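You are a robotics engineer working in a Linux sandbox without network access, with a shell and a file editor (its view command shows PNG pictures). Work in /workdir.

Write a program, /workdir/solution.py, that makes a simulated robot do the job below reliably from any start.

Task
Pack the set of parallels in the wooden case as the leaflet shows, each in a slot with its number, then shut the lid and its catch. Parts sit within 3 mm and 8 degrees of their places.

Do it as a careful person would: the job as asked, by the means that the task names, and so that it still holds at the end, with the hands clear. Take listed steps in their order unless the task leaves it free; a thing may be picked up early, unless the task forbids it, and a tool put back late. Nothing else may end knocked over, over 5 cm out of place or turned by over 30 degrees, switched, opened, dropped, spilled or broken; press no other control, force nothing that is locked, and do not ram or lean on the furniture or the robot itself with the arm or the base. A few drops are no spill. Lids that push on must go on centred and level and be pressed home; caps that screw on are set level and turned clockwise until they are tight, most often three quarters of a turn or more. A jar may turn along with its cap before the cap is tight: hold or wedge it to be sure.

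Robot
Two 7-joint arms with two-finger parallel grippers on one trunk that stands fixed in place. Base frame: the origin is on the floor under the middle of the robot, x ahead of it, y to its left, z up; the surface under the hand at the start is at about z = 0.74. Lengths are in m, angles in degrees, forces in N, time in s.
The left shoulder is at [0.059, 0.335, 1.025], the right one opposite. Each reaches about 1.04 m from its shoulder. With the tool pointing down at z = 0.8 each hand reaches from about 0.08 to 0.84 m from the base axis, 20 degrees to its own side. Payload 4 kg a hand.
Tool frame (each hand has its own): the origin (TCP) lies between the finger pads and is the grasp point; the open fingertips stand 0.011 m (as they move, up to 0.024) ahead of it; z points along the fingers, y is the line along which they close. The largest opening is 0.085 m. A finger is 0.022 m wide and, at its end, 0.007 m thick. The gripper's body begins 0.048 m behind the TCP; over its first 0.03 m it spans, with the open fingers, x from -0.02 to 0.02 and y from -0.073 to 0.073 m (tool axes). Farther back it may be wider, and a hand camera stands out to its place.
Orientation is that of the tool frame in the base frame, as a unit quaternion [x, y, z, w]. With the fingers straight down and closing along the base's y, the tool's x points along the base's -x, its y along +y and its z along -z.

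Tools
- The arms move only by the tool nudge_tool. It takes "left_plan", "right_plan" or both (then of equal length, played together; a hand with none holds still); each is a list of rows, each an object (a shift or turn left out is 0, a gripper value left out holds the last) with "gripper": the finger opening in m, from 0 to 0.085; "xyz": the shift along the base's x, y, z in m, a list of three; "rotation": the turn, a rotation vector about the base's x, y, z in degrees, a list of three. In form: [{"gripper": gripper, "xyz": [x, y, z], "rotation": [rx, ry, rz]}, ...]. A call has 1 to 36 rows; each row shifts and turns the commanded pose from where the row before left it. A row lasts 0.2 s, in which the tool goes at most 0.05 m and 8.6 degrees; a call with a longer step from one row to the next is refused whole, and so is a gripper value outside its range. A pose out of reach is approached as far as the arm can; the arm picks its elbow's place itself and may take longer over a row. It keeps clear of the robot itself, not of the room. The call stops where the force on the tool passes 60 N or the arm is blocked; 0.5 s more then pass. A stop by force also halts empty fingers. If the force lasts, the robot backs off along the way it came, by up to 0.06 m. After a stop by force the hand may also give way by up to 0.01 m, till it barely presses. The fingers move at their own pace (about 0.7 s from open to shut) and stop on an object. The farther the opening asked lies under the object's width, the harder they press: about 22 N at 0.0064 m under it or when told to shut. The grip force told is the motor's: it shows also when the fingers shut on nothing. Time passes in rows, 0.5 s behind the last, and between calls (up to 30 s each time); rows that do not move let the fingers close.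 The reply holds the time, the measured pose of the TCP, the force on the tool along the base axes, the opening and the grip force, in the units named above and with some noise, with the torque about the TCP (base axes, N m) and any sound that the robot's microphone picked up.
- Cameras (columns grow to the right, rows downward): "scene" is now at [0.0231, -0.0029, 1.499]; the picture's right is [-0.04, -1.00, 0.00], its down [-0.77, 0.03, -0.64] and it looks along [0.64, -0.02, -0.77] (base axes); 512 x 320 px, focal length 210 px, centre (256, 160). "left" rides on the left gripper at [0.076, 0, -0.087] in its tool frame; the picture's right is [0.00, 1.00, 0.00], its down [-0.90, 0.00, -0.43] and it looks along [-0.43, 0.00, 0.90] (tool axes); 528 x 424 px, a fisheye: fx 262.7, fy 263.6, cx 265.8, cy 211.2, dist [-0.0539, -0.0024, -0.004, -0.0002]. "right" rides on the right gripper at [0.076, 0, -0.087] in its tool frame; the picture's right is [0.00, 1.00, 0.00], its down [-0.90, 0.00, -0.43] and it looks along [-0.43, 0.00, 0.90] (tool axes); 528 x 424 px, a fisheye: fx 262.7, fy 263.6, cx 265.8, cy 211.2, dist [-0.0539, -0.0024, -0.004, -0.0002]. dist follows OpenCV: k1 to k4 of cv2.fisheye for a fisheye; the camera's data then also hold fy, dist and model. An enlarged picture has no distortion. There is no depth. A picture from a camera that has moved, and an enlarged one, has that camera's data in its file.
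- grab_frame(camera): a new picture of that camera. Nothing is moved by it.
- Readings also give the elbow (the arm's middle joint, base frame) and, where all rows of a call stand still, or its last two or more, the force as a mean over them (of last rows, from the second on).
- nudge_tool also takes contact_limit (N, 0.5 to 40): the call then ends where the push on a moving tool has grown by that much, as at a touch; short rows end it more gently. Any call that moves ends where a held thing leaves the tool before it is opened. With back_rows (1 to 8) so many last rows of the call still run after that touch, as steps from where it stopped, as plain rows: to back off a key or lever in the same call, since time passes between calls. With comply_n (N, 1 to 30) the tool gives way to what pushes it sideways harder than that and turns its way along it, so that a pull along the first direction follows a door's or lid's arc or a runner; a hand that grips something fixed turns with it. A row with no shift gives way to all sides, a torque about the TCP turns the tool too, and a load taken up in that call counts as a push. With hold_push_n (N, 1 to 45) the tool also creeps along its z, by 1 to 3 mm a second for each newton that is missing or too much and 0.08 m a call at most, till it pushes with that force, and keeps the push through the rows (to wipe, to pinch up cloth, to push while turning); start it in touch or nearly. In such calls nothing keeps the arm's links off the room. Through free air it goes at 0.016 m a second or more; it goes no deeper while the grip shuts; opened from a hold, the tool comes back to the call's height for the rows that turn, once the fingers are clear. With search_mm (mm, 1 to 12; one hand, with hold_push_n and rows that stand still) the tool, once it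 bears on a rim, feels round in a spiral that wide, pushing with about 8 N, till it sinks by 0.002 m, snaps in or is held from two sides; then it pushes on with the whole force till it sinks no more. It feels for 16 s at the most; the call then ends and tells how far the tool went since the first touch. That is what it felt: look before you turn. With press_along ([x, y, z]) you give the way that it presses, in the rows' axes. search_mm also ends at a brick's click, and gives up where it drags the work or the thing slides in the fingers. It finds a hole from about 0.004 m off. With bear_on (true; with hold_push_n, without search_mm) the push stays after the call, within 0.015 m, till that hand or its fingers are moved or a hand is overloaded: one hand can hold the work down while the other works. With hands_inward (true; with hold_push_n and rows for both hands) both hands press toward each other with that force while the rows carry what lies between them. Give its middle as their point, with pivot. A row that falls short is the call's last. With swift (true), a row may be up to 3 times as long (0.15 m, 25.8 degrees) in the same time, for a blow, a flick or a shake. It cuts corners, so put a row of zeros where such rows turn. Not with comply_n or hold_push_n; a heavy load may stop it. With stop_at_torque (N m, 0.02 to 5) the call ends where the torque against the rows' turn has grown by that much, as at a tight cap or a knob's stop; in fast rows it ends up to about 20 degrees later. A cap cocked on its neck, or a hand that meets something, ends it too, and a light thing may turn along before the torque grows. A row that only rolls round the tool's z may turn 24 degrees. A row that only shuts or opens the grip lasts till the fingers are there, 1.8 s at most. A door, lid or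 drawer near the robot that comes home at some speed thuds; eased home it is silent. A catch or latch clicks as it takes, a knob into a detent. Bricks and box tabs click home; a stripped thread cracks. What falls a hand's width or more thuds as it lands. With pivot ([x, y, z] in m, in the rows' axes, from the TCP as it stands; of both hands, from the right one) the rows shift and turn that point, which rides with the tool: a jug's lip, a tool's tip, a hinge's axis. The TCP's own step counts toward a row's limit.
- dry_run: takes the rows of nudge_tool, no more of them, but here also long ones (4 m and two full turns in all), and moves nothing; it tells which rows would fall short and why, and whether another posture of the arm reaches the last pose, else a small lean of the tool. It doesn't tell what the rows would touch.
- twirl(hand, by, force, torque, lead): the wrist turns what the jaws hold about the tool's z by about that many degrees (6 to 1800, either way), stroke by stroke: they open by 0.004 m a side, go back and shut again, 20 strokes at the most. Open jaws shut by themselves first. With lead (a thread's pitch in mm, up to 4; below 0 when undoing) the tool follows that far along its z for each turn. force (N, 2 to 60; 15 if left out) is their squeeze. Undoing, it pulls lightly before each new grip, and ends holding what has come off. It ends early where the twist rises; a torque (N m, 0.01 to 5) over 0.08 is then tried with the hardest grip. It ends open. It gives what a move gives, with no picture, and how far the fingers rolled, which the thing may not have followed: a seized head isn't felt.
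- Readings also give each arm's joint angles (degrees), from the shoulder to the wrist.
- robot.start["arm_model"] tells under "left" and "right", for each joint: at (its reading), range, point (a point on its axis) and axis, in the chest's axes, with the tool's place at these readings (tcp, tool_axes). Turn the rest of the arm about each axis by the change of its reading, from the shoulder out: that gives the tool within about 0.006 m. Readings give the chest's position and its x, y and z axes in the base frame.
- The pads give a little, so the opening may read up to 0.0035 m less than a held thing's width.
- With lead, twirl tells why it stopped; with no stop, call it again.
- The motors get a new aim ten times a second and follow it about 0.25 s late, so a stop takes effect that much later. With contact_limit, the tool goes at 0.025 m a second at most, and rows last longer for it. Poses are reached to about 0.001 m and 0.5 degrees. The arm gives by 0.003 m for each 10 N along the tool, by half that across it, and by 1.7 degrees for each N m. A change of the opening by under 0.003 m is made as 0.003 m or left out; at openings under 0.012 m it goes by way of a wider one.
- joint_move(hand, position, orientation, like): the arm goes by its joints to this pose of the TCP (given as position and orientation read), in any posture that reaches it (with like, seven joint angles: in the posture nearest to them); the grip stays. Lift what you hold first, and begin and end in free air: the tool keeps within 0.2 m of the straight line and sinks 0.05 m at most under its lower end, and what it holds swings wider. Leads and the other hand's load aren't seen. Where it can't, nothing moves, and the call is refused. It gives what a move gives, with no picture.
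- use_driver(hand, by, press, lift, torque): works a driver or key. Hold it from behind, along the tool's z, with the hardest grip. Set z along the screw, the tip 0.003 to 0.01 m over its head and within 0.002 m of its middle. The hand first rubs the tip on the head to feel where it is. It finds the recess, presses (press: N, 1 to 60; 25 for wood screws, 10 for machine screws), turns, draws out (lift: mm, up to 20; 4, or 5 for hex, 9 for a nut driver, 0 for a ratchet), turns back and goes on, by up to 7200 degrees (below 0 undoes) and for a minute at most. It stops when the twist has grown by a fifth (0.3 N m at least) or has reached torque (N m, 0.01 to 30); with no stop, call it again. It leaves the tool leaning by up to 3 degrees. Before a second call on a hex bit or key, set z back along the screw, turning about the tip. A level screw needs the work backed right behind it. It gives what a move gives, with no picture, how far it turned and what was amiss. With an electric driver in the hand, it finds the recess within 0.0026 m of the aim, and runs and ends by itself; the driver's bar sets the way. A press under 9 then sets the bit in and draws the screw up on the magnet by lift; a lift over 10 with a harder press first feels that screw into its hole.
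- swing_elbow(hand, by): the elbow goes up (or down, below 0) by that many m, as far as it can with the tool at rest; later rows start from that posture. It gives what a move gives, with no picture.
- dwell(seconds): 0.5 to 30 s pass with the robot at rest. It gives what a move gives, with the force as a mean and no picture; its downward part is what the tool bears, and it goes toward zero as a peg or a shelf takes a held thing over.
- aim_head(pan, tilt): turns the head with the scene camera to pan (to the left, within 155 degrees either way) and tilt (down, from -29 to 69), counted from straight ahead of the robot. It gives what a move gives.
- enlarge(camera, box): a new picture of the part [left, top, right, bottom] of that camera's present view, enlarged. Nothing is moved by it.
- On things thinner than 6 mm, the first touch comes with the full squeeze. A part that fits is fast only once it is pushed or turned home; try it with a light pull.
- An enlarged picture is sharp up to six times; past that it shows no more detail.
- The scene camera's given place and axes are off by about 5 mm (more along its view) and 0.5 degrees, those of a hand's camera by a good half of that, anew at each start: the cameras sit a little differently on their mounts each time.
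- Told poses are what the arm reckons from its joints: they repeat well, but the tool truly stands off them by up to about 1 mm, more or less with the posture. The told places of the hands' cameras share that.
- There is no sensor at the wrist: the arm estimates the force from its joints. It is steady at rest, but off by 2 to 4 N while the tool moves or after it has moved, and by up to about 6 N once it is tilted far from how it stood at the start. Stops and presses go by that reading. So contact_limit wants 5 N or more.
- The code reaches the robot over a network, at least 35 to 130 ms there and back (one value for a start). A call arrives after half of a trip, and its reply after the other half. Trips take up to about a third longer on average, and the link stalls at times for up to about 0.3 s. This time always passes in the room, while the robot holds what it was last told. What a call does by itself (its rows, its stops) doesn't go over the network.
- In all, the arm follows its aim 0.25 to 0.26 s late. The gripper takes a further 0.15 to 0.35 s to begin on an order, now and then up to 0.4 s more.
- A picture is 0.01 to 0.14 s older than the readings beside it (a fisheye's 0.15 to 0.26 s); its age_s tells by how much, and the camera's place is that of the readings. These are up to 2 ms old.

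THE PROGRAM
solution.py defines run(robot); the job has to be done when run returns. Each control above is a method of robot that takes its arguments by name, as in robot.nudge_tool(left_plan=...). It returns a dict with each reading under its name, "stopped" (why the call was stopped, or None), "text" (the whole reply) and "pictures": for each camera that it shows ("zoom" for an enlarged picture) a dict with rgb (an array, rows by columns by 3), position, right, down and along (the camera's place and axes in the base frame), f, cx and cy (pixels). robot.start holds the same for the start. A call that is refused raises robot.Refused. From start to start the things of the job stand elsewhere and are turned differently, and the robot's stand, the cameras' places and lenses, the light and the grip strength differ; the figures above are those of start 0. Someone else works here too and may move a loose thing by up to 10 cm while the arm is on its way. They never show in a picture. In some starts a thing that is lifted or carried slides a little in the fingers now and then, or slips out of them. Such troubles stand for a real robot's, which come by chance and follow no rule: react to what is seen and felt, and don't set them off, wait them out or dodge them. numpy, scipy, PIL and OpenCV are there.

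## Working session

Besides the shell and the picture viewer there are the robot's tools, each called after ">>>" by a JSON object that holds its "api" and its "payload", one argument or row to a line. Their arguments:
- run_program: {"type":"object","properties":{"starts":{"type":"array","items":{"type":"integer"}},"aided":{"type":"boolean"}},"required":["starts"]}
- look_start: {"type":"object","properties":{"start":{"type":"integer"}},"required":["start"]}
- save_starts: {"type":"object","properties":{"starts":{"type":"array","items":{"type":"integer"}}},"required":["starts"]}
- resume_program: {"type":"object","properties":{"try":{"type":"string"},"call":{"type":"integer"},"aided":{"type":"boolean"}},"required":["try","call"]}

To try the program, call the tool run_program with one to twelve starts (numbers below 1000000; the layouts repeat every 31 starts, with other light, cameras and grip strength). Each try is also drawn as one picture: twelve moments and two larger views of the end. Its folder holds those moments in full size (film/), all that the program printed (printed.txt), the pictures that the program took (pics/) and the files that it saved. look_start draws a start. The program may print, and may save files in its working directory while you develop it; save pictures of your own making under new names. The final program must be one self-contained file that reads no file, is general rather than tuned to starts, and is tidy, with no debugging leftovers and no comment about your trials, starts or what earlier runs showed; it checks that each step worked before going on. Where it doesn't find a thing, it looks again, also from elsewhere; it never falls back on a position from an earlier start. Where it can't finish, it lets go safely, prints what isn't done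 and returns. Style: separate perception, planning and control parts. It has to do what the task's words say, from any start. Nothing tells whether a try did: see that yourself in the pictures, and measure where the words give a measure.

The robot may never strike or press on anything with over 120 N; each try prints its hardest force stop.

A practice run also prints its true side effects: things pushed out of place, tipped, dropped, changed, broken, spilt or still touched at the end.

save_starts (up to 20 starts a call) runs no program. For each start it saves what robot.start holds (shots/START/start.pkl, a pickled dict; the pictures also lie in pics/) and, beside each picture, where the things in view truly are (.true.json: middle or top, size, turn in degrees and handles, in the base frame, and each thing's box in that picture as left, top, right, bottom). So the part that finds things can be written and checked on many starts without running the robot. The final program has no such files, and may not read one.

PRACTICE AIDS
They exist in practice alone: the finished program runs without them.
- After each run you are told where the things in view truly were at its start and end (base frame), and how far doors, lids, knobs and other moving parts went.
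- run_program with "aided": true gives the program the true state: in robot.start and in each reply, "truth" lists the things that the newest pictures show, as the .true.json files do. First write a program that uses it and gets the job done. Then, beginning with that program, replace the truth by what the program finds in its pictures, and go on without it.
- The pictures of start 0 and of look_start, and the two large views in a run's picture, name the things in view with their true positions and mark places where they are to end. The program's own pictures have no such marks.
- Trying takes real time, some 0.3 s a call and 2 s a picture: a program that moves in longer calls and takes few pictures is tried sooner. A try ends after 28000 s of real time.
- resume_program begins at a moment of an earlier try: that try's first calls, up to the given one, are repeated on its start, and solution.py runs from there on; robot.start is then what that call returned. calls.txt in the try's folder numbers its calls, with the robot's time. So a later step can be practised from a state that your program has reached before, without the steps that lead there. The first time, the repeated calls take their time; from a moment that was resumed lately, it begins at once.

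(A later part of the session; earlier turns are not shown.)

```bash
cd /workdir && cat src/22_plan_moves.py
```

```text
# ---- what stands on the bench ---------------------------------------------------------
@dataclass
class Bench:
    top: Box
    racks: list
    leaflets: list
    case: Frame
    parts: list = field(default_factory=list)
    lid: float = LID_OPEN
    former: list = field(default_factory=list)      # parts as they lay when they were taken

    def place_case(self, case):
        self.case = case
        for part in self.parts:
            if part.seat is not None:
                part.frame = case @ part.kind.seat(part.seat)

    def with_case_at(self, case):
        bench = replace(self, parts=[replace(part) for part in self.parts])
        bench.place_case(case)
        return bench

    def loose(self, *kinds):
        return [part for part in self.parts if part.seat is None and (not kinds or part.kind in kinds)]

    def packed(self, *kinds):
        return [part for part in self.parts if part.seat is not None and (not kinds or part.kind in kinds)]

    def count(self, kind):
        return sum(part.kind is kind for part in self.parts)

    def missing(self):
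        """The kinds of block of which not all are known."""
        return [kind for kind in (STONE, *PARALLELS.values()) if self.count(kind) < len(kind.seats)]

    def free_seats(self, kind):
        return sorted(set(range(len(kind.seats))) - {part.seat for part in self.packed(kind)})

    def take(self, part):
        """Strikes a part off; its place stays as a hint for searches."""
        self.parts.remove(part)
        self.former.append(part)

    def with_part_at(self, part, frame):
        return replace(self, parts=[p for p in self.parts if p is not part] + [Part(part.kind, frame)])

    def note(self, kind, frame):
        """Adds a part that was searched for; it may have come to rest in its seat."""
        for seat in self.free_seats(kind):
            place = self.case @ kind.seat(seat)
            ends = np.outer([-0.5, 0.5], [0, 0, 0] if kind.is_round else [kind.size[0], 0, 0])
            misses = [np.abs(like(ends) - place(ends)).max() for like in like_frames(kind, frame)]
            if min(misses) < 2 * MM and frame.R[2, 2] > np.cos(6 * DEG):
                return self.parts.append(Part(kind, place, seat))
        self.parts.append(Part(kind, frame, astray=True))

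    def lid_boxes(self):
        return [box.grown(3 * MM) for box in lid_boxes(self.case, self.lid)]

    def screens(self, without=None):
        """What may hide a part from a camera."""
        others = [part.box().grown(MM) for part in self.parts if part is not without]
        return self.lid_boxes() + self.leaflets + others

    def furniture(self):
        return self.fixtures() + [case_box(self.case)] + lid_boxes(self.case, self.lid)

    def fixtures(self):
        return [rack_box(rack) for rack in self.racks] + self.leaflets

    def boxes(self, without=None, lid=True, sunk=0.0):
        """Everything that a hand must keep clear of; the case and the racks maybe sunk a little."""
        (x, y, _), edge = self.top.frame.p, self.top.half[1] + 40 * MM
        floor = Frame.level(x, y, TABLE_Z)
        around = [Box.spanning(floor, [-self.top.half[0], -1, -0.2], [1, 1, 0]),
                  Box.spanning(floor, [-self.top.half[0], edge, 0], [1, 1, 0.08]),
                  Box.spanning(floor, [-self.top.half[0], -1, 0], [1, -edge, 0.08])]
        holders = [rack_box(rack.shifted(-sunk * UP)) for rack in self.racks]
        holders.append(case_box(self.case.shifted(-sunk * UP)))
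        return (around + holders + self.leaflets + (self.lid_boxes() if lid else [])
                + [part.box() for part in self.parts if part is not without])

    def hazard(self, points, scatter=12 * MM):
        """How bad it would be to drop a part at the points; best is low over the bare bench."""
        seated = [self.case.local(part.frame.p)[1] for part in self.parts
                  if part.seat is not None and part.kind not in (STONE, BOTTLE)]
        (x, y), height = CASE_HALF, points[..., 2] - TABLE_Z
        clutter = [(8, Box.spanning(self.case, [-x, min(seated + [y]), -1], [x, y, 1])),
                   (20, Box.spanning(self.case, [-x, y, -1], [x, y + 85 * MM, 1])),
                   (1, Box(self.case, np.r_[x, y, 1])), *[(15, box) for box in self.leaflets],
                   *[(4, Box(rack, np.array([RACK_SIZE[0] / 2, 50 * MM, 1]))) for rack in self.racks]]
        scatter = scatter + 0.15 * np.maximum(height - 0.05, 0)
        near = sum(weight * np.exp(-np.maximum(box.distance(points), 0) / (1.5 * scatter))
                   for weight, box in clutter)
        edge = 60 / (1 + np.exp(np.minimum(-self.top.distance(points) / scatter - 1.5, 20)))
        return near + edge + 30 * height + 150 * np.maximum(points[..., 0] - 0.76, 0)

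    def gates(self):
        """Poses in which a hand may take a load past the ends of the open lid, but for their height."""
        return np.array([np.r_[self.case([end * (CASE_HALF[0] + gap * MM), y * MM, 0.0]),
                               wrap(self.case.yaw, np.pi) + yaw * DEG, -end * lean * DEG * self.case.R[:2, 0]]
                         for end, gap, y, yaw, lean in itertools.product(
                             (-1, 1), (28, 40, 55, 75, 100), (30, 85, 150, 215), (-90, 0, 90), (0, 20, 40))])


def rack_box(rack):
    return Box(rack.shifted(-RACK_SIZE[2] / 2 * UP), RACK_SIZE / 2)


def leaflet_box(length, corner):
    """The leaflet, which leans back from its foot, with the stand behind it."""
    foot = corner @ Frame(np.zeros(3), turn([0.0, LEAFLET_LEAN, 0.0]))
    return Box.spanning(foot, [-8 * MM, -22 * MM, 0], [0.17, length + 0.15, LEAFLET_HEIGHT])


def lay_out(views, case):
    """The bench with its racks and leaflet, from wide pictures; the first two may be from anywhere."""
    lid = Box.spanning(lid_frame(case, LID_OPEN), [-CASE_HALF[0], -LID_LENGTH - HASP_LENGTH, 0],
                       [CASE_HALF[0], 0, LID_DEPTH])
    maps = [BenchMap(view, [box.grown(4 * MM) for box in (case_box(case), lid)]) for view in views]
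    low, high = np.percentile(np.vstack([m.top() for m in maps[2:]]), [0.2, 99.8], axis=0)
    top, racks = Box.spanning(Frame(np.zeros(3)), np.r_[low, 0], np.r_[high, 2]), []
    for _, rack in sorted((found for m in maps for found in m.racks()), key=lambda found: -found[0]):
        if all(np.linalg.norm(rack.p - other.p) > 0.1 for other in racks):
            racks.append(rack)
    feet = [foot for foot in (m.leaflet(top) for m in maps[2:]) if foot is not None]
    leaflets = [leaflet_box(*max(feet, key=lambda foot: foot[0]))] if feet else []
    log('LAY', low, high, [r.p for r in racks], [(round(f[0], 3), f[1].p, round(f[1].yaw / DEG)) for f in feet], case.p, case.yaw / DEG)
    return Bench(top, racks, leaflets, case)


# ---- taking and placing ---------------------------------------------------------------
LIFT = 27 * MM                      # how far over a loose part the fingers wait and lift it
HOVER, DOOR = 18 * MM, 55 * MM      # how far over its seat a part is looked at, and comes in
RELEASE_LEAN = 3 * DEG              # off a parallel's taller neighbour, for the fingers to open
NUDGE_GAP = 17 * MM                 # how far behind a part the fingertips come down to push it


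@dataclass
class Grip:
    tool: Frame                     # in the part's frame
    width: float
    cost: float = 0.0
    play: float = 12 * MM           # how much wider than the part the fingers open

    @property
    def opening(self):
        return min(self.width + min(self.play, 1.5 * self.width), FULL_OPENING)


@dataclass
class Move:
    reach: Reach
    part: Part
    grip: Grip
    start: Frame                    # the part's frame, turned the way in which it is gripped
    goal: Frame
    seat: int
    cost: float
    onward: 'Move' = None           # how the other arm takes the part over at the goal


@dataclass
class Nudge:
    reach: Reach
    part: Part
    tool: Frame                     # where the shut fingers come down
    shift: np.ndarray
    on_top: bool                    # whether they press on the part, or push it from behind
    cost: float


def cheapest(moves):
    usable = [move for move in moves if move is not None and np.isfinite(move.cost)]
    return min(usable, key=lambda move: move.cost, default=None)


def pinches(face, width, depth, leans, offsets, cost=0.0, most=20 * MM):
    """Grips on a face of a part, whose z points out; the tool leans in the plane of its pads."""
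    for lean, offset in itertools.product(np.array(leans) * DEG, offsets):
        axes = turn([0.0, -lean, 0.0]) @ FINGERS_DOWN
        corner = FINGER_WIDTH / 2 * abs(np.sin(lean))
        tip = np.array([offset, 0.0, max(-most, corner - depth)])
        yield Grip(face @ Frame(tip - tip_reach(width) * axes[:, 2], axes), width,
                   cost + (lean / (30 * DEG)) ** 2 * (1 if lean > 0 else 3) + (offset / (45 * MM)) ** 2)


def offsets_along(kind):
    return [0.0] if kind.is_round else np.array([0, -0.16, 0.16, -0.32, 0.32, -0.44, 0.44]) * kind.size[0]


def top_grips(kind, leans=range(-20, 41, 10), offsets=(0.0,)):
    """Grips in which a part can be put into its seat."""
    depth = CAP_HEIGHT - 3 * MM if kind.is_round else kind.height - RECESS_DEPTH - 1.5 * MM
    grips = list(pinches(Frame(np.zeros(3)), kind.top[1], depth, leans, offsets))
    if depth > 15 * MM:
        grips += pinches(Frame(np.zeros(3)), kind.top[1], depth, leans, offsets, 0.3, 12 * MM)
    return grips


def long_grips(kind):
    """Grips on both ends of the oilstone. It swivels in them at a touch, so they can't seat it."""
    top, depth = Frame.level(0, 0, 0, np.pi / 2), kind.height - RECESS_DEPTH - 1.5 * MM
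    return list(pinches(top, kind.top[0], depth, range(-20, 51, 10), [0.0], 0.4)) if kind is STONE else []


def all_top_grips(kind):
    return top_grips(kind, range(-50, 51, 10), offsets_along(kind))


def side_grips(part):
    """Grips on a part that lies on its side, or nearly; its frame is taken with y upward."""
    kind, (_, thickness, height) = part.kind, part.kind.size
    if kind.is_round:
        face = Frame(np.array([0, 5 * MM, 11 * MM - height]), np.eye(3)[:, [2, 0, 1]])
        ways = [(face, thickness, 14 * MM, 0.0)]
    else:
        middle, ways = Frame(-height / 2 * UP, turn([-np.pi / 2, 0.0, 0.0])), []
        slope = np.arctan2(part.frame.R[2, 2], abs(part.frame.R[2, 1]))
        for roll in {0.0, slope if abs(slope) < 38 * DEG else 0.0}:
            across, deep = np.abs(turn([roll, 0.0, 0.0])[1:, 1:]) @ [height, thickness]
            face = middle @ Frame(np.zeros(3), turn([roll, 0.0, 0.0])) @ Frame(deep / 2 * UP)
            ways += [(face, across, deep + more * MM, abs(roll) + 0.5 * (more < 0)) for more in (4, -0.3)]
    leans = (0, -10, 10, 20) if thickness < 5 * MM else (0, -15, 15, 30)
    grips = [grip for face, width, depth, cost in ways for side in (face, face @ Frame.level(0, 0, 0, np.pi))
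             for grip in pinches(side, width, depth, leans, offsets_along(kind), cost, 35 * MM)]
    return grips + [replace(grip, play=5 * MM, cost=grip.cost + 1) for grip in grips]


def end_grips(kind):
    """Grips by its faces on a block whose end points up."""
    end = Frame(np.array([kind.size[0], 0, -kind.height]) / 2, turn([0.0, np.pi / 2, 0.0]))
    return [grip for yaw in (0, np.pi) for grip in
            pinches(end @ Frame.level(0, 0, 0, yaw), kind.size[1], 25 * MM, range(-30, 31, 15), [0.0], 1.0)]


def like_frames(kind, frame):
    """The frames in which a part looks just as it does in this one."""
    return [frame @ Frame.level(0, 0, 0, a * DEG) for a in range(0, 360, 30 if kind.is_round else 180)]


def nearest_like(kind, frame, other):
    return max(like_frames(kind, frame), key=lambda like: np.trace(like.R.T @ other.R))


def rate(reach, tools, shifts, balls, boxes):
    """A cost for each tool frame; infinite where the arm can't make all the shifts from it."""
    poses = np.array([reach.pose(tool) for tool in tools])
    paths = poses[:, None] + np.concatenate([shifts, 0 * shifts], axis=-1)
    slack = reach.slack(paths.reshape(-1, 6)).reshape(len(tools), -1).min(axis=1)
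    costs = np.full(len(tools), np.inf)
    usable = np.flatnonzero((slack > -0.1) & (np.linalg.norm(poses[:, 4:], axis=1) < 70 * DEG))
    if len(usable):
        room = np.min([reach.clearance(poses, balls, boxes) for poses in paths[usable].swapaxes(0, 1)], 0)
        cost = 0.5 * np.exp(-slack[usable] / 0.4) + np.exp(-np.maximum(room, 0) / (4 * MM))
        wound = np.abs(poses[usable, 3] - reach.outward(poses[usable]))
        costs[usable] = np.where(room > 0, cost + 0.04 * wound, np.inf)
    return costs


def best_turns(reach, kind, frame, grips, boxes, shifts, rises=(0, 15 * MM, 30 * MM)):
    """For each grip the cheapest of a frame's likes, as (cost, frame).

    The hand has to make the shifts from there, and after each to draw back by the rises.
    """
    frames, best = like_frames(kind, frame), []
    for spans, group in itertools.groupby(grips, key=lambda grip: (grip.opening, grip.width)):
        group = list(group)
        tools = [like @ grip.tool for grip in group for like in frames]
        ways = np.hstack([shift + ways_out(tools, rises) for shift in shifts])
        costs = rate(reach, tools, ways, hand_balls(*spans), boxes).reshape(len(group), -1)
        best += [(row.min(), frames[row.argmin()]) for row in costs]
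    return best


def can_slide(bench, part, shift):
    """Whether a part can be shifted without running into anything or nearing the bench's edge."""
    swept = part.box().points(10 * MM) + np.linspace(0, 1, 20)[:, None, None] * shift
    rooms = [box.distance(swept).min(axis=1) for box in bench.boxes(without=part)]
    outside = bench.top.distance(swept).max(axis=1)
    if min(room[0] for room in rooms) < -4 * MM and abs(unit(shift) @ part.frame.R[:, 0]) < 0.95:
        return False                # it stands in a groove
    return (all(room.min() > min(room[0], 0) - 1.5 * MM for room in rooms)
            and outside[-1] < max(outside[0], -0.06))


def slide_clear(bench, part):
    """The least level shift after which a part can be lifted without catching the lid; or None."""
    rising = part.box().points(5 * MM) + np.linspace(0, LIFT + 8 * MM, 8)[:, None, None] * UP
    ways = [heading(part.frame.yaw + a * DEG) for a in (0, 180, 90, 270, 45, 135, 225, 315)]
    for shift in [0 * UP] + [length * MM * way for length in range(20, 81, 15) for way in ways]:
        room = gaps(rising + shift, lid_boxes(bench.case, bench.lid)).min(axis=1)
        needed = 8 * MM if shift.any() else min(max(room[0], 0) - MM, 6 * MM)
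        if room[1:].min() > needed and (not shift.any() or can_slide(bench, part, shift)):
            return shift
    return None


def takings(reach, bench, part, grips):
    slide = slide_clear(bench, part)
    if slide is None:
        return [(np.inf, part.frame)] * len(grips)
    shifts = np.linspace(0 * UP, slide, 3 if slide.any() else 1)
    return best_turns(reach, part.kind, part.frame, grips, bench.boxes(without=part), shifts)


def door_shift(case, goal):
    """From a seat to where the hand is free to rise, out from under the open lid."""
    return case.R @ np.array([0.0, min(0.0, 48 * MM - case.local(goal.p)[1]), DOOR])


def placings(reach, bench, part, goal, grips):
    door = door_shift(bench.case, goal) if case_box(bench.case).distance(goal.p) < 0.04 else DOOR * UP
    shifts = np.array([0 * UP, HOVER * UP, (HOVER * UP + door) / 2, door])
    return best_turns(reach, part.kind, goal, grips, bench.boxes(without=part), shifts, [0])


def way_in(kind, goal, end):
    """The frames by which a part enters its seat: over it, the corner at one end in, and level."""
    corner = np.array([end * kind.size[0] / 2, 0.0, -kind.height])

    def stage(inset, depth, rise):
        tilted = Frame(np.zeros(3)).turned([0.0, end * rise * MM / kind.size[0], 0.0], corner)
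        return goal @ tilted.shifted([-end * inset * MM, 0.0, RECESS_DEPTH - depth * MM])

    if kind.is_round:
        return [stage(0, depth, 0) for depth in (-2.5, 2, 3, 3.5)]
    depth, push = (5, 2.2) if kind is STONE else (3.5, 1.2)
    return [stage(4, -2.5, 4 + depth), stage(4, depth, 4 + depth), stage(-push, depth, 4 + depth),
            stage(-1.2, 3.5, 0)]


def plan_insertion(reach, kind, goal, held):
    """The tool's frames on a held part's way in, by an end for which the arm has the range."""
    ways = [[stage @ held.inverse() for stage in way_in(kind, goal, end)] for end in (1, -1)]
    return max(ways, key=lambda tools: min(*reach.slack([reach.pose(tool) for tool in tools]), 0.3))


def moves_between(reach, bench, parts, goals, grips):
    """The best move of one arm for each of some like parts to each goal: {seat: frame}."""
    ends = {seat: placings(reach, bench, parts[0], goal, grips) for seat, goal in goals.items()}
    for part in parts:
        starts = takings(reach, bench, part, grips)
        for seat, end in ends.items():
            far = abs(part.frame.p[1] - reach.shoulder[1]) - 2 * stands_in(part, goals[seat])
            move = cheapest(Move(reach, part, grip, start, goal, seat, grip.cost + take + place + far)
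                            for grip, (take, start), (place, goal) in zip(grips, starts, end))
            if move is not None:
                yield move


def stands_in(part, place):
    """Whether a part is down in a place, if only leaning."""
    offset = place.local(part.frame([0.0, 0.0, -part.kind.height])) + part.kind.height * UP
    return np.abs(offset).max() < 2.5 * MM and part.frame.R[2, 2] > np.cos(SLOT_LEAN + 2 * DEG)


def seat_goals(bench, part):
    """The frames of the free seats for a part, but for those on which something else lies."""
    kind, others = part.kind, [other.box() for other in bench.loose() if other is not part]
    goals = {seat: bench.case @ kind.seat(seat) for seat in bench.free_seats(kind)}
    return {seat: goal for seat, goal in goals.items()
            if all(box.distance(kind.box(goal).points(4 * MM)).min() > 0 for box in others)}


def has_open_seat(reaches, bench, part):
    """Whether a hand could put a part into a seat, once it had it."""
    return any(np.isfinite(cost) for reach in reaches for goal in seat_goals(bench, part).values()
               for cost, _ in placings(reach, bench, part, goal, top_grips(part.kind)))


def plan_moves(reaches, bench, parts, grips):
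    """The cheapest moves that bring some like parts, or one of them, into free seats."""
    goals = seat_goals(bench, parts[0])
    moves = [move for reach in reaches for move in moves_between(reach, bench, parts, goals, grips)]
    for count in range(min(len(parts), len(goals)), 0, -1):
        sets = [some for some in itertools.combinations(moves, count)
                if len({move.part for move in some}) == len({move.seat for move in some}) == count]
        if sets:
            return list(min(sets, key=lambda some: sum(move.cost for move in some)))
    return []


def go_straight(reaches, bench, kind):
    """Whether all loose parts of a kind can be brought straight to their seats."""
    parts = bench.loose(kind)
    return not parts or len(plan_moves(reaches, bench, parts, top_grips(kind))) == len(parts)


def on_bench(kind, frame):
    """The frame raised or lowered till the part touches the bench."""
    return frame.shifted((TABLE_Z - kind.box(frame).points()[:, 2].min()) * UP)


def on_its_side(kind, frame):
    """The frame in which a part lies on the bench, if it turns as little as need be."""
    frame = max(like_frames(kind, frame), key=lambda like: like.R[2, 1])
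    return on_bench(kind, frame.turned(upturn(frame.R[:, 1]), kind.box(frame).frame.p))


def free_spots(bench, kind, frame):
    """Frames in which to put a part down on the bench, tilted like a given one; the handiest first."""
    rest = on_bench(kind, frame).shifted(-kind.box(frame).frame.p * [1, 1, 0])
    spots = [Frame.level(x, y, 0.0, yaw * DEG) @ rest for x in np.arange(0.42, 0.8, 0.04)
             for y in np.arange(-0.48, 0.49, 0.04) for yaw in (0, 90, 180, 270)]
    points = np.array([kind.box(spot).points(25 * MM) for spot in spots])
    room = np.minimum(gaps(points, bench.boxes()[1:]), -bench.top.distance(points) - 30 * MM).min(axis=1)
    costs = [np.linalg.norm(spot.p - frame.p) + 2 * abs(spot.p[0] - 0.55) for spot in spots]
    return [spots[k] for k in np.argsort(costs + np.exp(-room / (25 * MM))) if room[k] > 25 * MM]


def plan_relay(reaches, bench, part):
    """A move to a free place on the bench, for a part that can't go straight into the case."""
    grips = all_top_grips(part.kind) + long_grips(part.kind)
    able = [reach for reach in reaches
            if any(np.isfinite(cost) for cost, _ in takings(reach, bench, part, grips))]
    for goal in free_spots(bench, part.kind, Frame(part.frame.p))[:32] if able else []:
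        later = bench.with_part_at(part, goal)
        if plan_moves(reaches, later, later.parts[-1:], top_grips(part.kind)):
            move = cheapest(move for reach in able
                            for move in moves_between(reach, bench, [part], {None: goal}, grips))
            if move is not None:
                return move
    return None


def meeting_frames(bench, move):
    """Frames in the air for a held part, in which that hand and one on its top lean apart."""
    places = np.array(list(itertools.product((0.44, 0.52, 0.6), (-0.2, -0.1, 0, 0.1, 0.2),
                                             TABLE_Z + np.array([0.1, 0.15, 0.22, 0.3, 0.38]))))
    places = places[gaps(places, bench.boxes(without=move.part)) > 75 * MM]
    wrist = -move.grip.tool.R[:, 2]
    tilted = Frame(np.zeros(3), turn(upturn(unit(wrist + UP))))
    yaw = np.sign(move.reach.shoulder[1]) * np.pi / 2 - azimuth(tilted.R @ wrist)
    return [Frame.level(*place, yaw + more * DEG) @ tilted for place in places for more in range(-60, 61, 30)]


def plan_onward(taker, bench, move):
    """The same move ended in the air, with the way in which another arm takes over there."""
    part, kind, boxes = move.part, move.part.kind, bench.boxes(without=move.part)
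    frames, grips = meeting_frames(bench, move), top_grips(kind, [0, 20], offsets_along(kind)[:5])
    ends = {seat: placings(taker, bench, part, goal, grips) for seat, goal in seat_goals(bench, part).items()}

    def costs(reach, grip):
        tools = [frame @ grip.tool for frame in frames]
        poses = np.array([reach.pose(tool) for tool in tools])
        righting = np.min([reach.slack(poses * [1, 1, 1, 1, k, k]) for k in np.arange(0, 1, 0.15)], axis=0)
        return (rate(reach, tools, ways_out(tools, [0, 40 * MM]), hand_balls(grip.opening), boxes)
                + 10 * (righting < 0))

    back = replace(grips[0], tool=Frame.level(0, 0, 0, np.pi) @ grips[0].tool)
    rough = (costs(move.reach, move.grip) + np.minimum(costs(taker, grips[0]), costs(taker, back))
             + [3 * (frame.p[2] - TABLE_Z) + np.linalg.norm(frame.p - part.frame.p) for frame in frames])
    for k in np.argsort(rough)[:min(6, np.isfinite(rough).sum())]:
        giver = move.reach.boxes(frames[k] @ move.grip.tool, move.grip.opening)
        starts = best_turns(taker, kind, frames[k], grips, boxes + giver, [0 * UP])
        onward = cheapest(Move(taker, part, grip, start, goal, seat, grip.cost + 2 * take + place)
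                          for seat, end in ends.items()
                          for grip, (take, start), (place, goal) in zip(grips, starts, end))
        if onward is not None:
            return replace(move, goal=frames[k], cost=move.cost + rough[k] + onward.cost, onward=onward)
    return None


def plan_handover(reaches, bench, part):
    """A move that rights a lying part: one hand lifts it, and the other takes it by its top."""
    on_end = abs(part.frame.R[2, 0]) > 0.4 and not part.kind.is_round
    grips, plans = side_grips(part) + (end_grips(part.kind) if on_end else []), []
    for giver, taker in (reaches, reaches[::-1]):
        moves = [Move(giver, part, grip, start, None, None, grip.cost + cost)
                 for grip, (cost, start) in zip(grips, takings(giver, bench, part, grips)) if cost < np.inf]
        plans += [plan_onward(taker, bench, move) for move in sorted(moves, key=lambda move: move.cost)[:4]]
    return cheapest(plans)


def plan_rescue(reaches, bench, part):
    """A move, if there is any, that brings a part nearer to being packed, however it lies."""
    if part.frame.R[2, 2] < np.cos(55 * DEG):
        return plan_handover(reaches, bench, part)
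    return (cheapest(plan_moves(reaches, bench, [part], all_top_grips(part.kind)))
            or plan_relay(reaches, bench, part) or plan_handover(reaches, bench, part))


def fingertips_at(point, way):
    """Frames of the shut fingers, square to a way, with the lowest spot of their tips at a point."""
    yaws = azimuth(way) + np.arange(0, 360, 45) * DEG
    leans = [np.zeros(2)] + [lean * DEG * heading(yaw)[:2] for lean in (20, 40, 55) for yaw in yaws]
    return [Frame(point - axes @ np.r_[-np.tanh(10 * axes[2, :2]) * [11 * MM, 7 * MM], tip_reach(0.0)], axes)
            for axes in pose_axes([np.r_[point, yaw, lean] for yaw in yaws[::2] for lean in leans])]


def nudges(reaches, bench, part, shift):
    """Ways to shift a part with the shut fingers."""
    box, way, flatness = part.box(), unit(shift), abs(part.frame.R[2, 1])
    points, middle = box.points(5 * MM), box.frame.p
    ahead = (points - middle) @ way
    rear, behind = points[ahead < ahead.min() + 10 * MM, 2], middle + (ahead.min() - NUDGE_GAP) * way
    touches = [(np.r_[behind[:2], z], False, 1 - np.abs(way @ part.frame.R).max())
               for z in (rear.min() + 1.5 * MM, rear.max() - 8 * MM)]
    if flatness > 0.8 and not part.kind.is_round:
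        eyes = middle + UP + np.outer([0, 0.4 * ahead.max()], way)
        touches += [(eye - box.entry(eye, -UP) * UP, True, 1 - flatness)
                    for eye in eyes if box.hides(eye, eye - 2 * UP)]
    for reach, (point, on_top, slant) in itertools.product(reaches, touches):
        tools = fingertips_at(point, way)
        path = np.linspace(0 * way, shift if on_top else shift + NUDGE_GAP * way, 7)
        costs = rate(reach, tools, np.vstack([path, path[::6] + LIFT * UP]), hand_balls(0.0),
                     bench.boxes(without=part)) + [1 + tool.R[2, 2] + 5 * slant for tool in tools]
        yield Nudge(reach, part, tools[costs.argmin()], path[-1], on_top, costs.min())


def plan_nudge(reaches, bench, part):
    """The shortest shove after which a hand can take a part; else one to a freer place; or None."""
    points, others = part.box().points(10 * MM), []
    beside = min(bench.parts, key=lambda other: (other is part, other.box().distance(points).min()))
    yaws = np.r_[part.frame.yaw + np.arange(0, 360, 30) * DEG, beside.frame.yaw, beside.frame.yaw + np.pi]
    for length in (0.03, 0.05, 0.08, 0.13, 0.2):
        shoves = [cheapest(nudges(reaches, bench, part, shift))
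                  for shift in (length * heading(yaw) for yaw in yaws) if can_slide(bench, part, shift)]
        for shove in sorted(filter(None, shoves), key=lambda shove: shove.cost):
            frame = part.frame.shifted(0.8 * length * unit(shove.shift))
            middle = part.kind.box(frame).frame.p
            if gaps(np.r_[middle[:2], TABLE_Z + 5 * MM], bench.furniture()) > 0:
                frame = on_its_side(part.kind, frame)
            later = bench.with_part_at(part, frame)
            if plan_rescue(reaches, later, later.parts[-1]):
                return shove
            others.append(replace(shove, cost=bench.hazard(middle)))
    return cheapest(shove for shove in others if shove.cost < bench.hazard(part.box().frame.p))


def plan_next(reaches, bench, kind):
    """Moves, any of which may be the next, toward packing a kind.

    Whatever lies loose on the case comes first, and then the strays of that kind.
    A stray that a hand has set out for in vain is shoved next.
    """
    first = [part for part in bench.loose()
             if part.tries < 2 and np.all(np.abs(bench.case.local(part.box().frame.p)[:2]) < CASE_HALF)]
    rest = [part for part in bench.loose(kind) if part not in first]
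    strays = [[part] for part in first + rest if part.astray and part.tries != 1]
    for parts in strays + [[part for part in rest if not part.astray]]:
        upright = [part for part in parts if part.frame.R[2, 2] > np.cos(55 * DEG)]
        moves = (upright and plan_moves(reaches, bench, upright, top_grips(upright[0].kind))
                 or list(filter(None, (plan_rescue(reaches, bench, part) for part in parts))))
        if moves:
            return moves
    stuck = first + [part for part in rest if has_open_seat(reaches, bench, part)]
    return list(filter(None, (plan_nudge(reaches, bench, part) for part in stuck)))
```

```bash
cd /workdir && cat src/20_plan.py src/30_arm.py
```

```text
# ======================================================================================
# Planning
# ======================================================================================
# A pose is [x, y, z, yaw, lean x, lean y]: the TCP, the way the camera stands out from an
# upright tool, and the way and angle by which the fingers then swing out of the vertical.
FINGERS_DOWN = np.diag([1.0, -1.0, -1.0])
CLEARANCE, TRUNK_ROOM = 20 * MM, 0.15


def pose_axes(poses):
    poses = np.atleast_2d(poses)
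    zero = np.zeros(len(poses))
    lean = turn(np.c_[poses[:, 5], -poses[:, 4], zero])
    return lean @ turn(np.c_[zero, zero, poses[:, 3]]) @ FINGERS_DOWN


def pose_frame(pose):
    return Frame(np.array(pose[:3]), pose_axes(pose)[0])


def frame_pose(frame, near_yaw):
    along = frame.R[:, 2]
    lean = along[:2] / np.sinc(np.arccos(np.clip(-along[2], -1, 1)) / np.pi)
    yaw = azimuth(turn([-lean[1], lean[0], 0.0]) @ frame.R[:, 0])
    return np.r_[frame.p, near_yaw + wrap(yaw - near_yaw), lean]


def pose_distance(a, b):
    d = np.asarray(b) - a
    return (np.linalg.norm(d[..., :3], axis=-1) + 0.06 * np.abs(d[..., 3])
            + 0.15 * np.linalg.norm(d[..., 4:], axis=-1))


def between(a, b, step=0.012):
    return np.linspace(a, b, int(pose_distance(a, b) / step) + 2)


def wall_boxes(case):
    inner = np.roll(rectangle(*INSERT_HALF), 1, axis=0)
    return [Box.spanning(case, a - CASE_HEIGHT * UP, b) for a, b in zip(rectangle(*CASE_HALF), inner)]


def lid_boxes(case, angle):
    """The hollow lid and, last, the hasp that stands out from its front."""
    lid, x, y, z = lid_frame(case, angle), CASE_HALF[0], -LID_LENGTH, LID_DEPTH
    spans = [([-x, y, z - LID_WALL], [x, 0, z]), ([-x, y, 0], [x, y + LID_WALL, z]),
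             ([-x, -LID_WALL, 0], [x, 0, z]), ([-x, y, 0], [LID_WALL - x, 0, z]),
             ([x - LID_WALL, y, 0], [x, 0, z]),
             ([-HASP_WIDTH / 2, y - HASP_LENGTH - 3 * MM, 8 * MM], [HASP_WIDTH / 2, y, 30 * MM])]
    return [Box.spanning(lid, low, high) for low, high in spans]


def hand_balls(opening, width=np.inf):
    """The gripper, its camera and the wrist as balls [x, y, z, radius] in the tool's frame.

    With a width, the pads are also taken as they stand when shut on something that wide.
    """
    g, tip = opening / 2 / MM, tip_reach(opening) / MM
    balls = []
    for s in (-1, 1):
        for x, y in itertools.product((-7.5, 0, 7.5), {g, min(g, width / 2 / MM)}):
            balls += [[x, s * (y + 3.5), tip - z, 3.5] for z in (3.5, 12, 22, 33)]
        balls += [[0, s * (g + 6), tip - z, 8] for z in (13, 23, 33)]
        knuckle = np.array([50 + 0.25 * g, -71 - 0.3 * g])
        for t in np.linspace(0, 1, 6):
            y, z = (1 - t) * np.array([g + 10, tip - 48]) + t * knuckle
            balls += [[x, s * y, z, 12] for x in (-6, 6)]
        balls += [[x, s * (8 + 0.4 * g), -45, 10] for x in (-10, 10)]
        balls += [[50, s * y, -160, 22] for y in (10, 30)]
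    balls += [[0, 0, -z, 41] for z in (90, 115, 135)]
    balls += [[0, 0, -z, 48] for z in (170, 200, 230, 260, 290, 315)]
    balls += [[84, 0, -100, 21], [60, 0, -118, 14]]
    return np.array(balls) * MM


def ways_out(tools, distances):
    """Shifts that draw each tool off what it has between its fingers, as steeply as can be."""
    across = np.array([tool.R[:, 1] for tool in tools])
    return unit(UP + 1e-9 - across * across[:, 2:])[:, None] * np.array(distances)[:, None]


class Reach:
    """Where one arm can put its tool, with the elbow held up, and what it would touch there."""

    def __init__(self, shoulder):
        self.shoulder = np.array(shoulder)

    def outward(self, point):
        return azimuth(np.asarray(point)[..., :3] - self.shoulder)

    def pose(self, frame):
        return frame_pose(frame, self.outward(frame.p))

    def joints(self, poses, axes):
        wrist = poses[:, :3] - WRIST_TO_TCP * axes[:, :, 2]
        span = np.linalg.norm(wrist - self.shoulder, axis=1, keepdims=True)
        along = (wrist - self.shoulder) / span
        foot = np.minimum((UPPER_ARM ** 2 - FOREARM ** 2 + span ** 2) / (2 * span), UPPER_ARM)
        rise = np.sqrt(UPPER_ARM ** 2 - foot ** 2)
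        return self.shoulder + foot * along + rise * unit(UP - along * along[:, 2:]), wrist

    def slack(self, poses):
        """The least room to a joint's end; 1 is ample, and below 0 is too near."""
        poses = np.atleast_2d(poses)
        axes = pose_axes(poses)
        elbow, wrist = self.joints(poses, axes)
        forearm = unit(wrist - elbow)
        x, y, z = np.einsum('ni,nij->jn', forearm, axes)
        bend, roll = np.arccos(np.clip(z, -1, 1)), np.arctan2(y, x)
        planes = unit(np.cross(forearm, [self.shoulder - elbow, axes[:, :, 2]]) + 1e-9)
        twist = np.arccos(np.clip(np.sum(planes[0] * planes[1], axis=1), -1, 1))
        span = np.linalg.norm(wrist - self.shoulder, axis=1)
        wound = np.abs(poses[:, 3] - self.outward(wrist))
        return np.min([(0.724 - span) / 0.03, (span - 0.28) / 0.03,
                       (np.linalg.norm(wrist[:, :2], axis=1) - TRUNK_ROOM) / 0.03,
                       (112 * DEG - bend) / (10 * DEG), (bend - 15 * DEG) / (10 * DEG),
                       (125 * DEG - twist) / (20 * DEG), (160 * DEG - np.abs(roll)) / (20 * DEG),
                       (170 * DEG - wound) / (20 * DEG)], axis=0)

    def clearance(self, poses, balls, boxes):
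        """The least distance of the hand's balls, and of the arm, from the boxes (to 40 mm)."""
        poses = np.atleast_2d(poses)
        axes = pose_axes(poses)
        elbow, wrist = self.joints(poses, axes)
        share = np.linspace(0, 1, 7)[:, None]
        hand = poses[:, None, :3] + balls[:, :3] @ axes.transpose(0, 2, 1)
        arm = np.concatenate([elbow[:, None] + share * (end - elbow)[:, None]
                              for end in (wrist, self.shoulder)], axis=1)
        least = np.full(len(poses), 40 * MM)
        for points, radii in ((hand, balls[:, 3]), (arm, np.full(arm.shape[1], 55 * MM))):
            middles = points.mean(axis=0)
            sizes = np.linalg.norm(points - middles, axis=-1).max(axis=0) + radii
            for box in boxes:
                near = box.distance(middles) < sizes + 40 * MM
                if near.any():
                    gaps = box.distance(points[:, near]) - radii[near]
                    least = np.minimum(least, gaps.min(axis=1))
        return least

    def boxes(self, tool, opening):
        """The arm with its tool at a frame, as boxes for the other arm to keep clear of."""
        (elbow,), (wrist,) = self.joints(tool.p[None], tool.R[None])
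        spans = np.array([[[-42, -72, -135], [42, 72, -80]], [[40, -22, -132], [106, 22, -78]],
                          [[-48, -52, -360], [73, 52, -135]]]) * MM
        limbs = [Box(frame_along((elbow + end) / 2, unit(end - elbow)),
                     np.array([np.linalg.norm(end - elbow) / 2, 0, 0]) + 55 * MM)
                 for end in (wrist, self.shoulder)]
        return finger_boxes(tool, opening) + [Box.spanning(tool, *span) for span in spans] + limbs

    def leaned(self, poses):
        """The poses, leaned away from the shoulder by as little more as the arm needs."""
        out = np.c_[0 * poses[:, :4], unit(poses[:, :2] - self.shoulder[:2])]
        tries = poses + np.arange(0, 50, 5)[:, None, None] * DEG * out
        slack = self.slack(tries.reshape(-1, 6)).reshape(tries.shape[:2])
        return tries[np.minimum(slack, 0.4).argmax(axis=0), np.arange(len(poses))]


def lowest_clear(reach, poses, heights, balls, boxes):
    """The poses, each at the first of some heights at which it is clear and within reach."""
    found = []
    for height in heights:
        poses[:, 2] = TABLE_Z + height
        tries = reach.leaned(poses)
        usable = reach.slack(tries) > 0
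        for some in (slice(first, first + 40) for first in range(0, len(tries), 40)):
            usable[some] &= reach.clearance(tries[some], balls, boxes) > CLEARANCE + 3 * MM
        found.extend(tries[usable])
        poses = poses[~usable]
        if usable.all():
            break
    return found


def cheapest_way(nodes, cost, is_free):
    """The way from the first node to the second, or None; steps are checked only as needed."""
    lengths = pose_distance(nodes[:, None], nodes)
    near = lengths <= np.sort(lengths, axis=1)[:, :45][:, -1:]
    pairs = np.argwhere(near | near.T)
    graph = csr_array((cost(*nodes[pairs.T]) + 0.01, tuple(pairs.T)))
    for _ in range(400):
        onward, path = dijkstra(graph, indices=1, return_predecessors=True)[1], [0]
        while path[-1] > 1 or len(path) == 1:
            path.append(onward[path[-1]])
        if path[-1] != 1:
            return None
        blocked = [(b, a) for a, b in zip(path, path[1:]) if not is_free(tuple(nodes[a]), tuple(nodes[b]))]
        if not blocked:
            return list(nodes[path])
        graph[tuple(np.transpose(blocked))] = np.inf
    return None


def find_route(reach, start, goal, balls, boxes, hazard=None, gates=None):
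    """Poses that lead from start to goal clear of the boxes, by a roadmap.

    A way's cost is its length, weighted by the hazard at its points if that is given.
    The gates are poses worth trying in narrow places.
    """
    ends = np.array([start, goal])
    room = np.minimum(reach.clearance(ends, balls, boxes) - 1.5 * MM, CLEARANCE)
    slack = np.minimum(reach.slack(ends) - 0.15, 0.0)

    @cache
    def is_free(a, b):
        poses = between(a, b)
        near = pose_distance(ends[:, None], poses[None])
        needed = np.minimum((room[:, None] + 0.12 * near).min(axis=0), CLEARANCE)
        least = np.minimum((slack[:, None] + 1.5 * near).min(axis=0), 0.0)
        return np.all(reach.slack(poses) >= least) and np.all(reach.clearance(poses, balls, boxes) >= needed)

    def cost(a, b):
        weights = 1.0 if hazard is None else 1 + hazard(np.linspace(a, b, 9)[1::2, ..., :3]).mean(axis=0)
        return pose_distance(a, b) * weights

    def shortened(way):
        if len(way) < 2:
            return []
        sums = np.cumsum(cost(np.array(way[:-1]), np.array(way[1:])))
        k = next((k for k in range(len(way) - 1, 1, -1)
                  if cost(way[0], way[k]) < 1.1 * sums[k - 1] and is_free(tuple(way[0]), tuple(way[k]))), 1)
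        return [way[k]] + shortened(way[k:])

    if is_free(tuple(start), tuple(goal)) and (hazard is None or pose_distance(start, goal) < 0.12):
        return [goal]
    backs = -pose_axes(ends)[:, :, 2]
    exits = [end + np.r_[length * way, 0, 0, 0] for length in (0.015, 0.035, 0.07, 0.14, 0.25)
             for end, way in zip([*ends, *ends], [UP, UP, *unit(backs + 0.01)])]
    exits += list(reach.leaned(np.array(exits) * [1, 1, 1, 1, 0, 0]))
    nodes = [start, goal, *np.array(exits)[reach.clearance(exits, balls, boxes) > min(room)]]
    lowest, random = (balls[:, 2] + balls[:, 3]).max() + CLEARANCE, np.random.default_rng(1)
    low = [] if hazard is None else [(400, 0.1, (5, 20, 35, 60, 130, 240))]
    high = [(50, 0.1, (100, 180, 260)), (80, 0.15, (240, 320)), (150, 0.2, (60, 190, 330))]
    if gates is not None:
        nodes += lowest_clear(reach, gates, lowest + np.array([5, 20, 35, 60]) * MM, balls, boxes)
    for count, spread, heights in low + 2 * high:
        poses = start + random.uniform(-0.1, 1.1, (count, 1)).clip(0, 1) * (goal - start)
        poses[:, [0, 1, 3]] += random.normal(0, spread, (count, 3)) * [1.3, 0.6, 4]
        poses[:, 4:] *= random.uniform(-0.5, 1.5, (count, 1)).clip(0, 1)
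        nodes += lowest_clear(reach, poses[np.lexsort((poses[:, 0], poses[:, 1] // 0.1))],
                              lowest + np.array(heights) * MM, balls, boxes)
        way = cheapest_way(np.array(nodes), cost, is_free)
        if way:
            return shortened(way)
    raise Trouble('no clear way for the arm')


def overlook(reach, x, y):
    """The pose that puts a hand's camera high over a place of the bench, or as near as it gets."""
    eye = np.array([x, y, TABLE_Z + 0.45])
    out = heading(reach.outward(eye))
    poses = np.array([np.r_[eye - back * out, 0.0, 20 * DEG * out[:2]] for back in np.arange(0, 0.3, 0.02)])
    poses[:, :3] -= pose_axes(poses) @ CAMERA_PLACE
    return poses[np.minimum(reach.slack(poses), 0.0).argmax()]


def eyes_over(point, height):
    """Places for a camera about straight over a point, each with a cost."""
    return eyes_around(point, height, [np.zeros(3)]) + [
        (eye, cost + 0.08) for eye, cost in eyes_around(point, height, slant=0.25)]


def eyes_around(point, height, sides=None, slant=0.42):
    """Places for a camera that looks down on a point at a slant from some sides."""
    sides = [heading(a * DEG) for a in range(0, 360, 60)] if sides is None else sides
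    return [(point + more * height * (UP + slant * side), 0.4 * (more - 1))
            for side in sides for more in (1, 1.3, 1.7)]


def vantages(reach, now, points, eyes, balls, boxes, screens, yaws=None):
    """Poses from which the hand's camera looks down on the points, the handiest first."""
    out = reach.outward(points.mean(axis=0))
    yaws = out + np.arange(-150, 151, 30) * DEG if yaws is None else yaws
    marks = np.vstack([points, points.mean(axis=0) + 0.3 * (points - points.mean(axis=0))])
    hidden = [np.any([box.hides(eye, marks) for box in screens], axis=0) for eye, _ in eyes]
    eyes = [(eye, cost + lost.mean()) for (eye, cost), lost in zip(eyes, hidden)
            if lost[len(points):].mean() < 0.55]
    table = [np.r_[eye, out + wrap(yaw - out), lean * DEG * heading(out)[:2], cost + 0.003 * lean]
             for (eye, cost), yaw, lean in itertools.product(eyes, yaws, range(0, 41, 10))]
    if not table:
        return
    poses, costs = np.array(table)[:, :6], np.array(table)[:, 6]
    axes = pose_axes(poses)
    rays = unit((points[None] - poses[:, None, :3]) @ (axes @ CAMERA_AXES))
    shown = np.mean((rays[..., 2] > np.cos(52 * DEG)) & (np.abs(rays[..., 1] + 0.24) < 0.42), axis=1)
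    poses[:, :3] -= axes @ CAMERA_PLACE
    costs = costs + 0.3 * pose_distance(now, poses) + 0.5 * (1 - shown)
    usable = np.flatnonzero((reach.slack(poses) > 0.2) & (shown > 0.6))
    for k in usable[np.argsort(costs[usable])]:
        if reach.clearance(poses[k], balls, boxes)[0] > CLEARANCE:
            yield poses[k]


# ======================================================================================
# Control
# ======================================================================================
TIME_LIMIT = 2400.0                 # seconds, after which no further mending is begun


@contextmanager
def attempt():
    """Lets the work go on after a step that did not work."""
    try:
        yield
    except Trouble as trouble:
        print(f'Trouble: {trouble}.')
        log('TROUBLE', trouble)


class Arm:
    """One arm with its gripper and camera."""

    def __init__(self, robot, hand):
        self.robot, self.hand, self.reading = robot, hand, robot.start
        model = robot.start['arm_model'][hand]
        chest = Frame(np.array(robot.start['chest position']), np.array(robot.start['chest axes']).T)
        self.reach = Reach(chest(model['point'][1]))
        self.side = np.sign(self.reach.shoulder[1])
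        self.roll_sign = np.sign(np.dot(model['axis'][6], model['tool_axes'][2]))
        self.load = None                # the part in the fingers, in the tool's frame
        self.way_out = np.zeros(3)      # the shift that frees it from where it was taken
        self.clicks = 0
        self.opening = float(self.read('grip_width'))
        self.aim = self.measured_pose()
        self.mount, self.tint = Frame(np.zeros(3)), None
        self.first_view = self.view(robot.start['pictures'][hand])
        self.tint = self.first_view.tint = bench_tint(self.first_view)

    def read(self, name):
        return np.array(self.reading[f'{self.hand}_{name}'])

    @property
    def tool(self):
        return Frame(self.read('position'), Rotation.from_quat(self.read('orientation')).as_matrix())

    def measured_pose(self):
        roll = self.roll_sign * self.read('joint angles')[6] * DEG
        return frame_pose(self.tool, self.reach.outward(self.tool.p) - roll)

    def balls(self):
        points = np.zeros((0, 3)) if self.load is None else self.load.box().points(15 * MM)
        return np.vstack([hand_balls(self.opening), np.c_[points, np.zeros(len(points))]])

    # ---- moving ----
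    def order(self, control, **arguments):
        """Calls one of the robot's controls, and keeps the reading."""
        try:
            self.reading = getattr(self.robot, control)(**arguments)
        except self.robot.Refused as refusal:
            raise Trouble(f'a move of the {self.hand} arm was refused ({refusal})')

    def play(self, poses, opening=None, **options):
        """Runs one row for each pose; tells whether it got to the end without a stop."""
        for first in range(0, len(poses), 36):
            part = np.vstack([self.aim, poses[first:first + 36]])
            axes = Rotation.from_matrix(pose_axes(part))
            turns = (axes[1:] * axes[:-1].inv()).as_rotvec(degrees=True)
            rows = [{'xyz': shift.tolist(), 'rotation': spin.tolist()}
                    for shift, spin in zip(np.diff(part[:, :3], axis=0), turns)]
            if opening is not None and first == 0:
                self.opening = rows[0]['gripper'] = float(opening)
            self.order('nudge_tool', **{f'{self.hand}_plan': rows}, **options)
            log(reply=self.reading, arm=self)
            self.clicks += 'click' in self.reading['text']
            stopped = self.reading['stopped'] or 'out of reach' in self.reading['text']
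            self.aim = frame_pose(self.tool, self.measured_pose()[3]) if stopped else part[-1]
            self.feel_load()
            if stopped:
                return False
        return True

    def feel_load(self):
        if self.load is not None and self.read('grip_width') < self.opening - 2.5 * MM:
            kind = self.load.kind
            self.release(self.opening + 3 * MM)
            raise Slipped(kind, self.tool.p, 'slipped out of the fingers')

    def rows_through(self, poses, speed):
        """Row poses along straight lines through the poses, eased at every corner."""
        rows, start = [], self.aim
        for goal in poses:
            d = goal - start
            count = max(np.linalg.norm(d[:3]) / (0.2 * speed),
                        (abs(d[3]) + np.linalg.norm(d[4:])) / (8 * DEG))
            count = int(np.ceil(count)) + 1
            pace = np.minimum(np.minimum(np.arange(count), np.arange(count)[::-1]) + 1, 2.0)
            rows.extend(start + np.cumsum(pace)[:, None] / pace.sum() * d)
            start = goal
        return rows

    def follow(self, poses, speed=0.2, opening=None, rest=0, **options):
        rows = self.rows_through(poses, speed)
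        return self.play(np.array(rows + rows[-1:] * rest), opening, **options)

    def steer(self, frames, speed=0.05, **options):
        """Takes the tool through nearby frames, making up for how far it lags behind its aim."""
        lag = self.aim - frame_pose(self.tool, self.aim[3])
        return self.follow([frame_pose(f, self.aim[3]) + lag for f in frames], speed, **options)

    def sweep(self, frames, **options):
        """Takes the tool along a curve without halting, one row to a frame."""
        lag = self.aim - frame_pose(self.tool, self.aim[3])
        poses = [frame_pose(f, self.aim[3]) + lag for f in frames]
        return self.play(np.array(poses + poses[-1:]), **options)

    def shift(self, by, speed=0.08, **options):
        return self.follow([self.aim + np.r_[by, 0, 0, 0]], speed, **options)

    def travel(self, goal, boxes, opening=None, rest=0, **care):
        """Goes to a pose through free air, first drawing out what it has just taken."""
        start, self.way_out = self.aim + np.r_[self.way_out, 0, 0, 0], np.zeros(3)
        balls = self.balls() if opening is None else np.vstack([self.balls(), hand_balls(opening)])
        route = find_route(self.reach, start, goal, balls, boxes, **care)
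        if pose_distance(self.aim, start) > 0:
            self.follow([start], 0.08)
        self.raise_elbow()
        if not self.follow(route, 0.2 if self.load is None else 0.15, opening, rest):
            raise Trouble(f'the {self.hand} arm was stopped on its way')
        self.raise_elbow()

    def raise_elbow(self):
        poses = self.aim[None]
        sag = self.reach.joints(poses, pose_axes(poses))[0][0, 2] - self.read('elbow')[2]
        if sag > 0.03:
            self.order('swing_elbow', hand=self.hand, by=float(sag))
            log('  elbow', self.hand, sag)
            self.feel_load()

    def is_twisted(self):
        """Whether the shoulder or the wrist is turned back to front, which leaves little range."""
        angles = self.read('joint angles')
        return abs(angles[0]) > 90 or abs(angles[4]) > 150 or angles[5] < 0

    def untwist(self):
        if self.is_twisted() and self.load is None:
            like = [0, 20, 0, 85, 0, 75, float(self.read('joint angles')[6])]
            log('UNTWIST', self.hand, self.read('joint angles'))
            with attempt():
                self.order('joint_move', hand=self.hand, position=self.tool.p.tolist(),
                           orientation=self.read('orientation').tolist(), like=like)
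                self.aim = self.measured_pose()

    # ---- gripping ----
    def pinch(self, width):
        """Shuts the fingers, and tells whether they hold something of that width."""
        self.play(np.array([self.aim] * 2), 0.0)
        self.opening = float(self.read('grip_width'))
        log('  pinch', self.opening, self.read('wrist_force'))
        return abs(self.opening - width) < 2 * MM

    def release(self, opening):
        self.load = None
        self.play(np.array([self.aim] * 2), opening)

    # ---- looking ----
    def view(self, picture):
        """A view of a picture just taken, its camera's place reckoned from this arm's tool."""
        axes = np.array([picture['right'], picture['down'], picture['along']]).T @ CAMERA_AXES.T
        log(picture=picture, arm=self)
        return View({**picture, 'position': self.tool.p + axes @ CAMERA_PLACE}, self.mount, self.tint,
                    finger_boxes(self.tool, self.opening))

    def look(self):
        return self.view(self.robot.grab_frame(camera=self.hand)['pictures'][self.hand])

    def zoom(self, points):
        """An enlarged picture of the points."""
        camera = self.tool @ Frame(CAMERA_PLACE, CAMERA_AXES) @ self.mount
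        pixels = self.first_view.pixels(camera.local(points))
        size = np.array(self.first_view.rgb.shape[1::-1])
        low, high = np.clip(pixels.min(axis=0), 0, size), np.clip(pixels.max(axis=0), 0, size)
        half = np.clip((high - low).max() / 2 + 4, 70, size.min() / 2 - 1)
        middle = np.clip((low + high) / 2, half, size - half)
        box = [int(v) for v in np.r_[middle - half, middle + half]]
        return self.view(self.robot.enlarge(camera=self.hand, box=box)['pictures']['zoom'])
```

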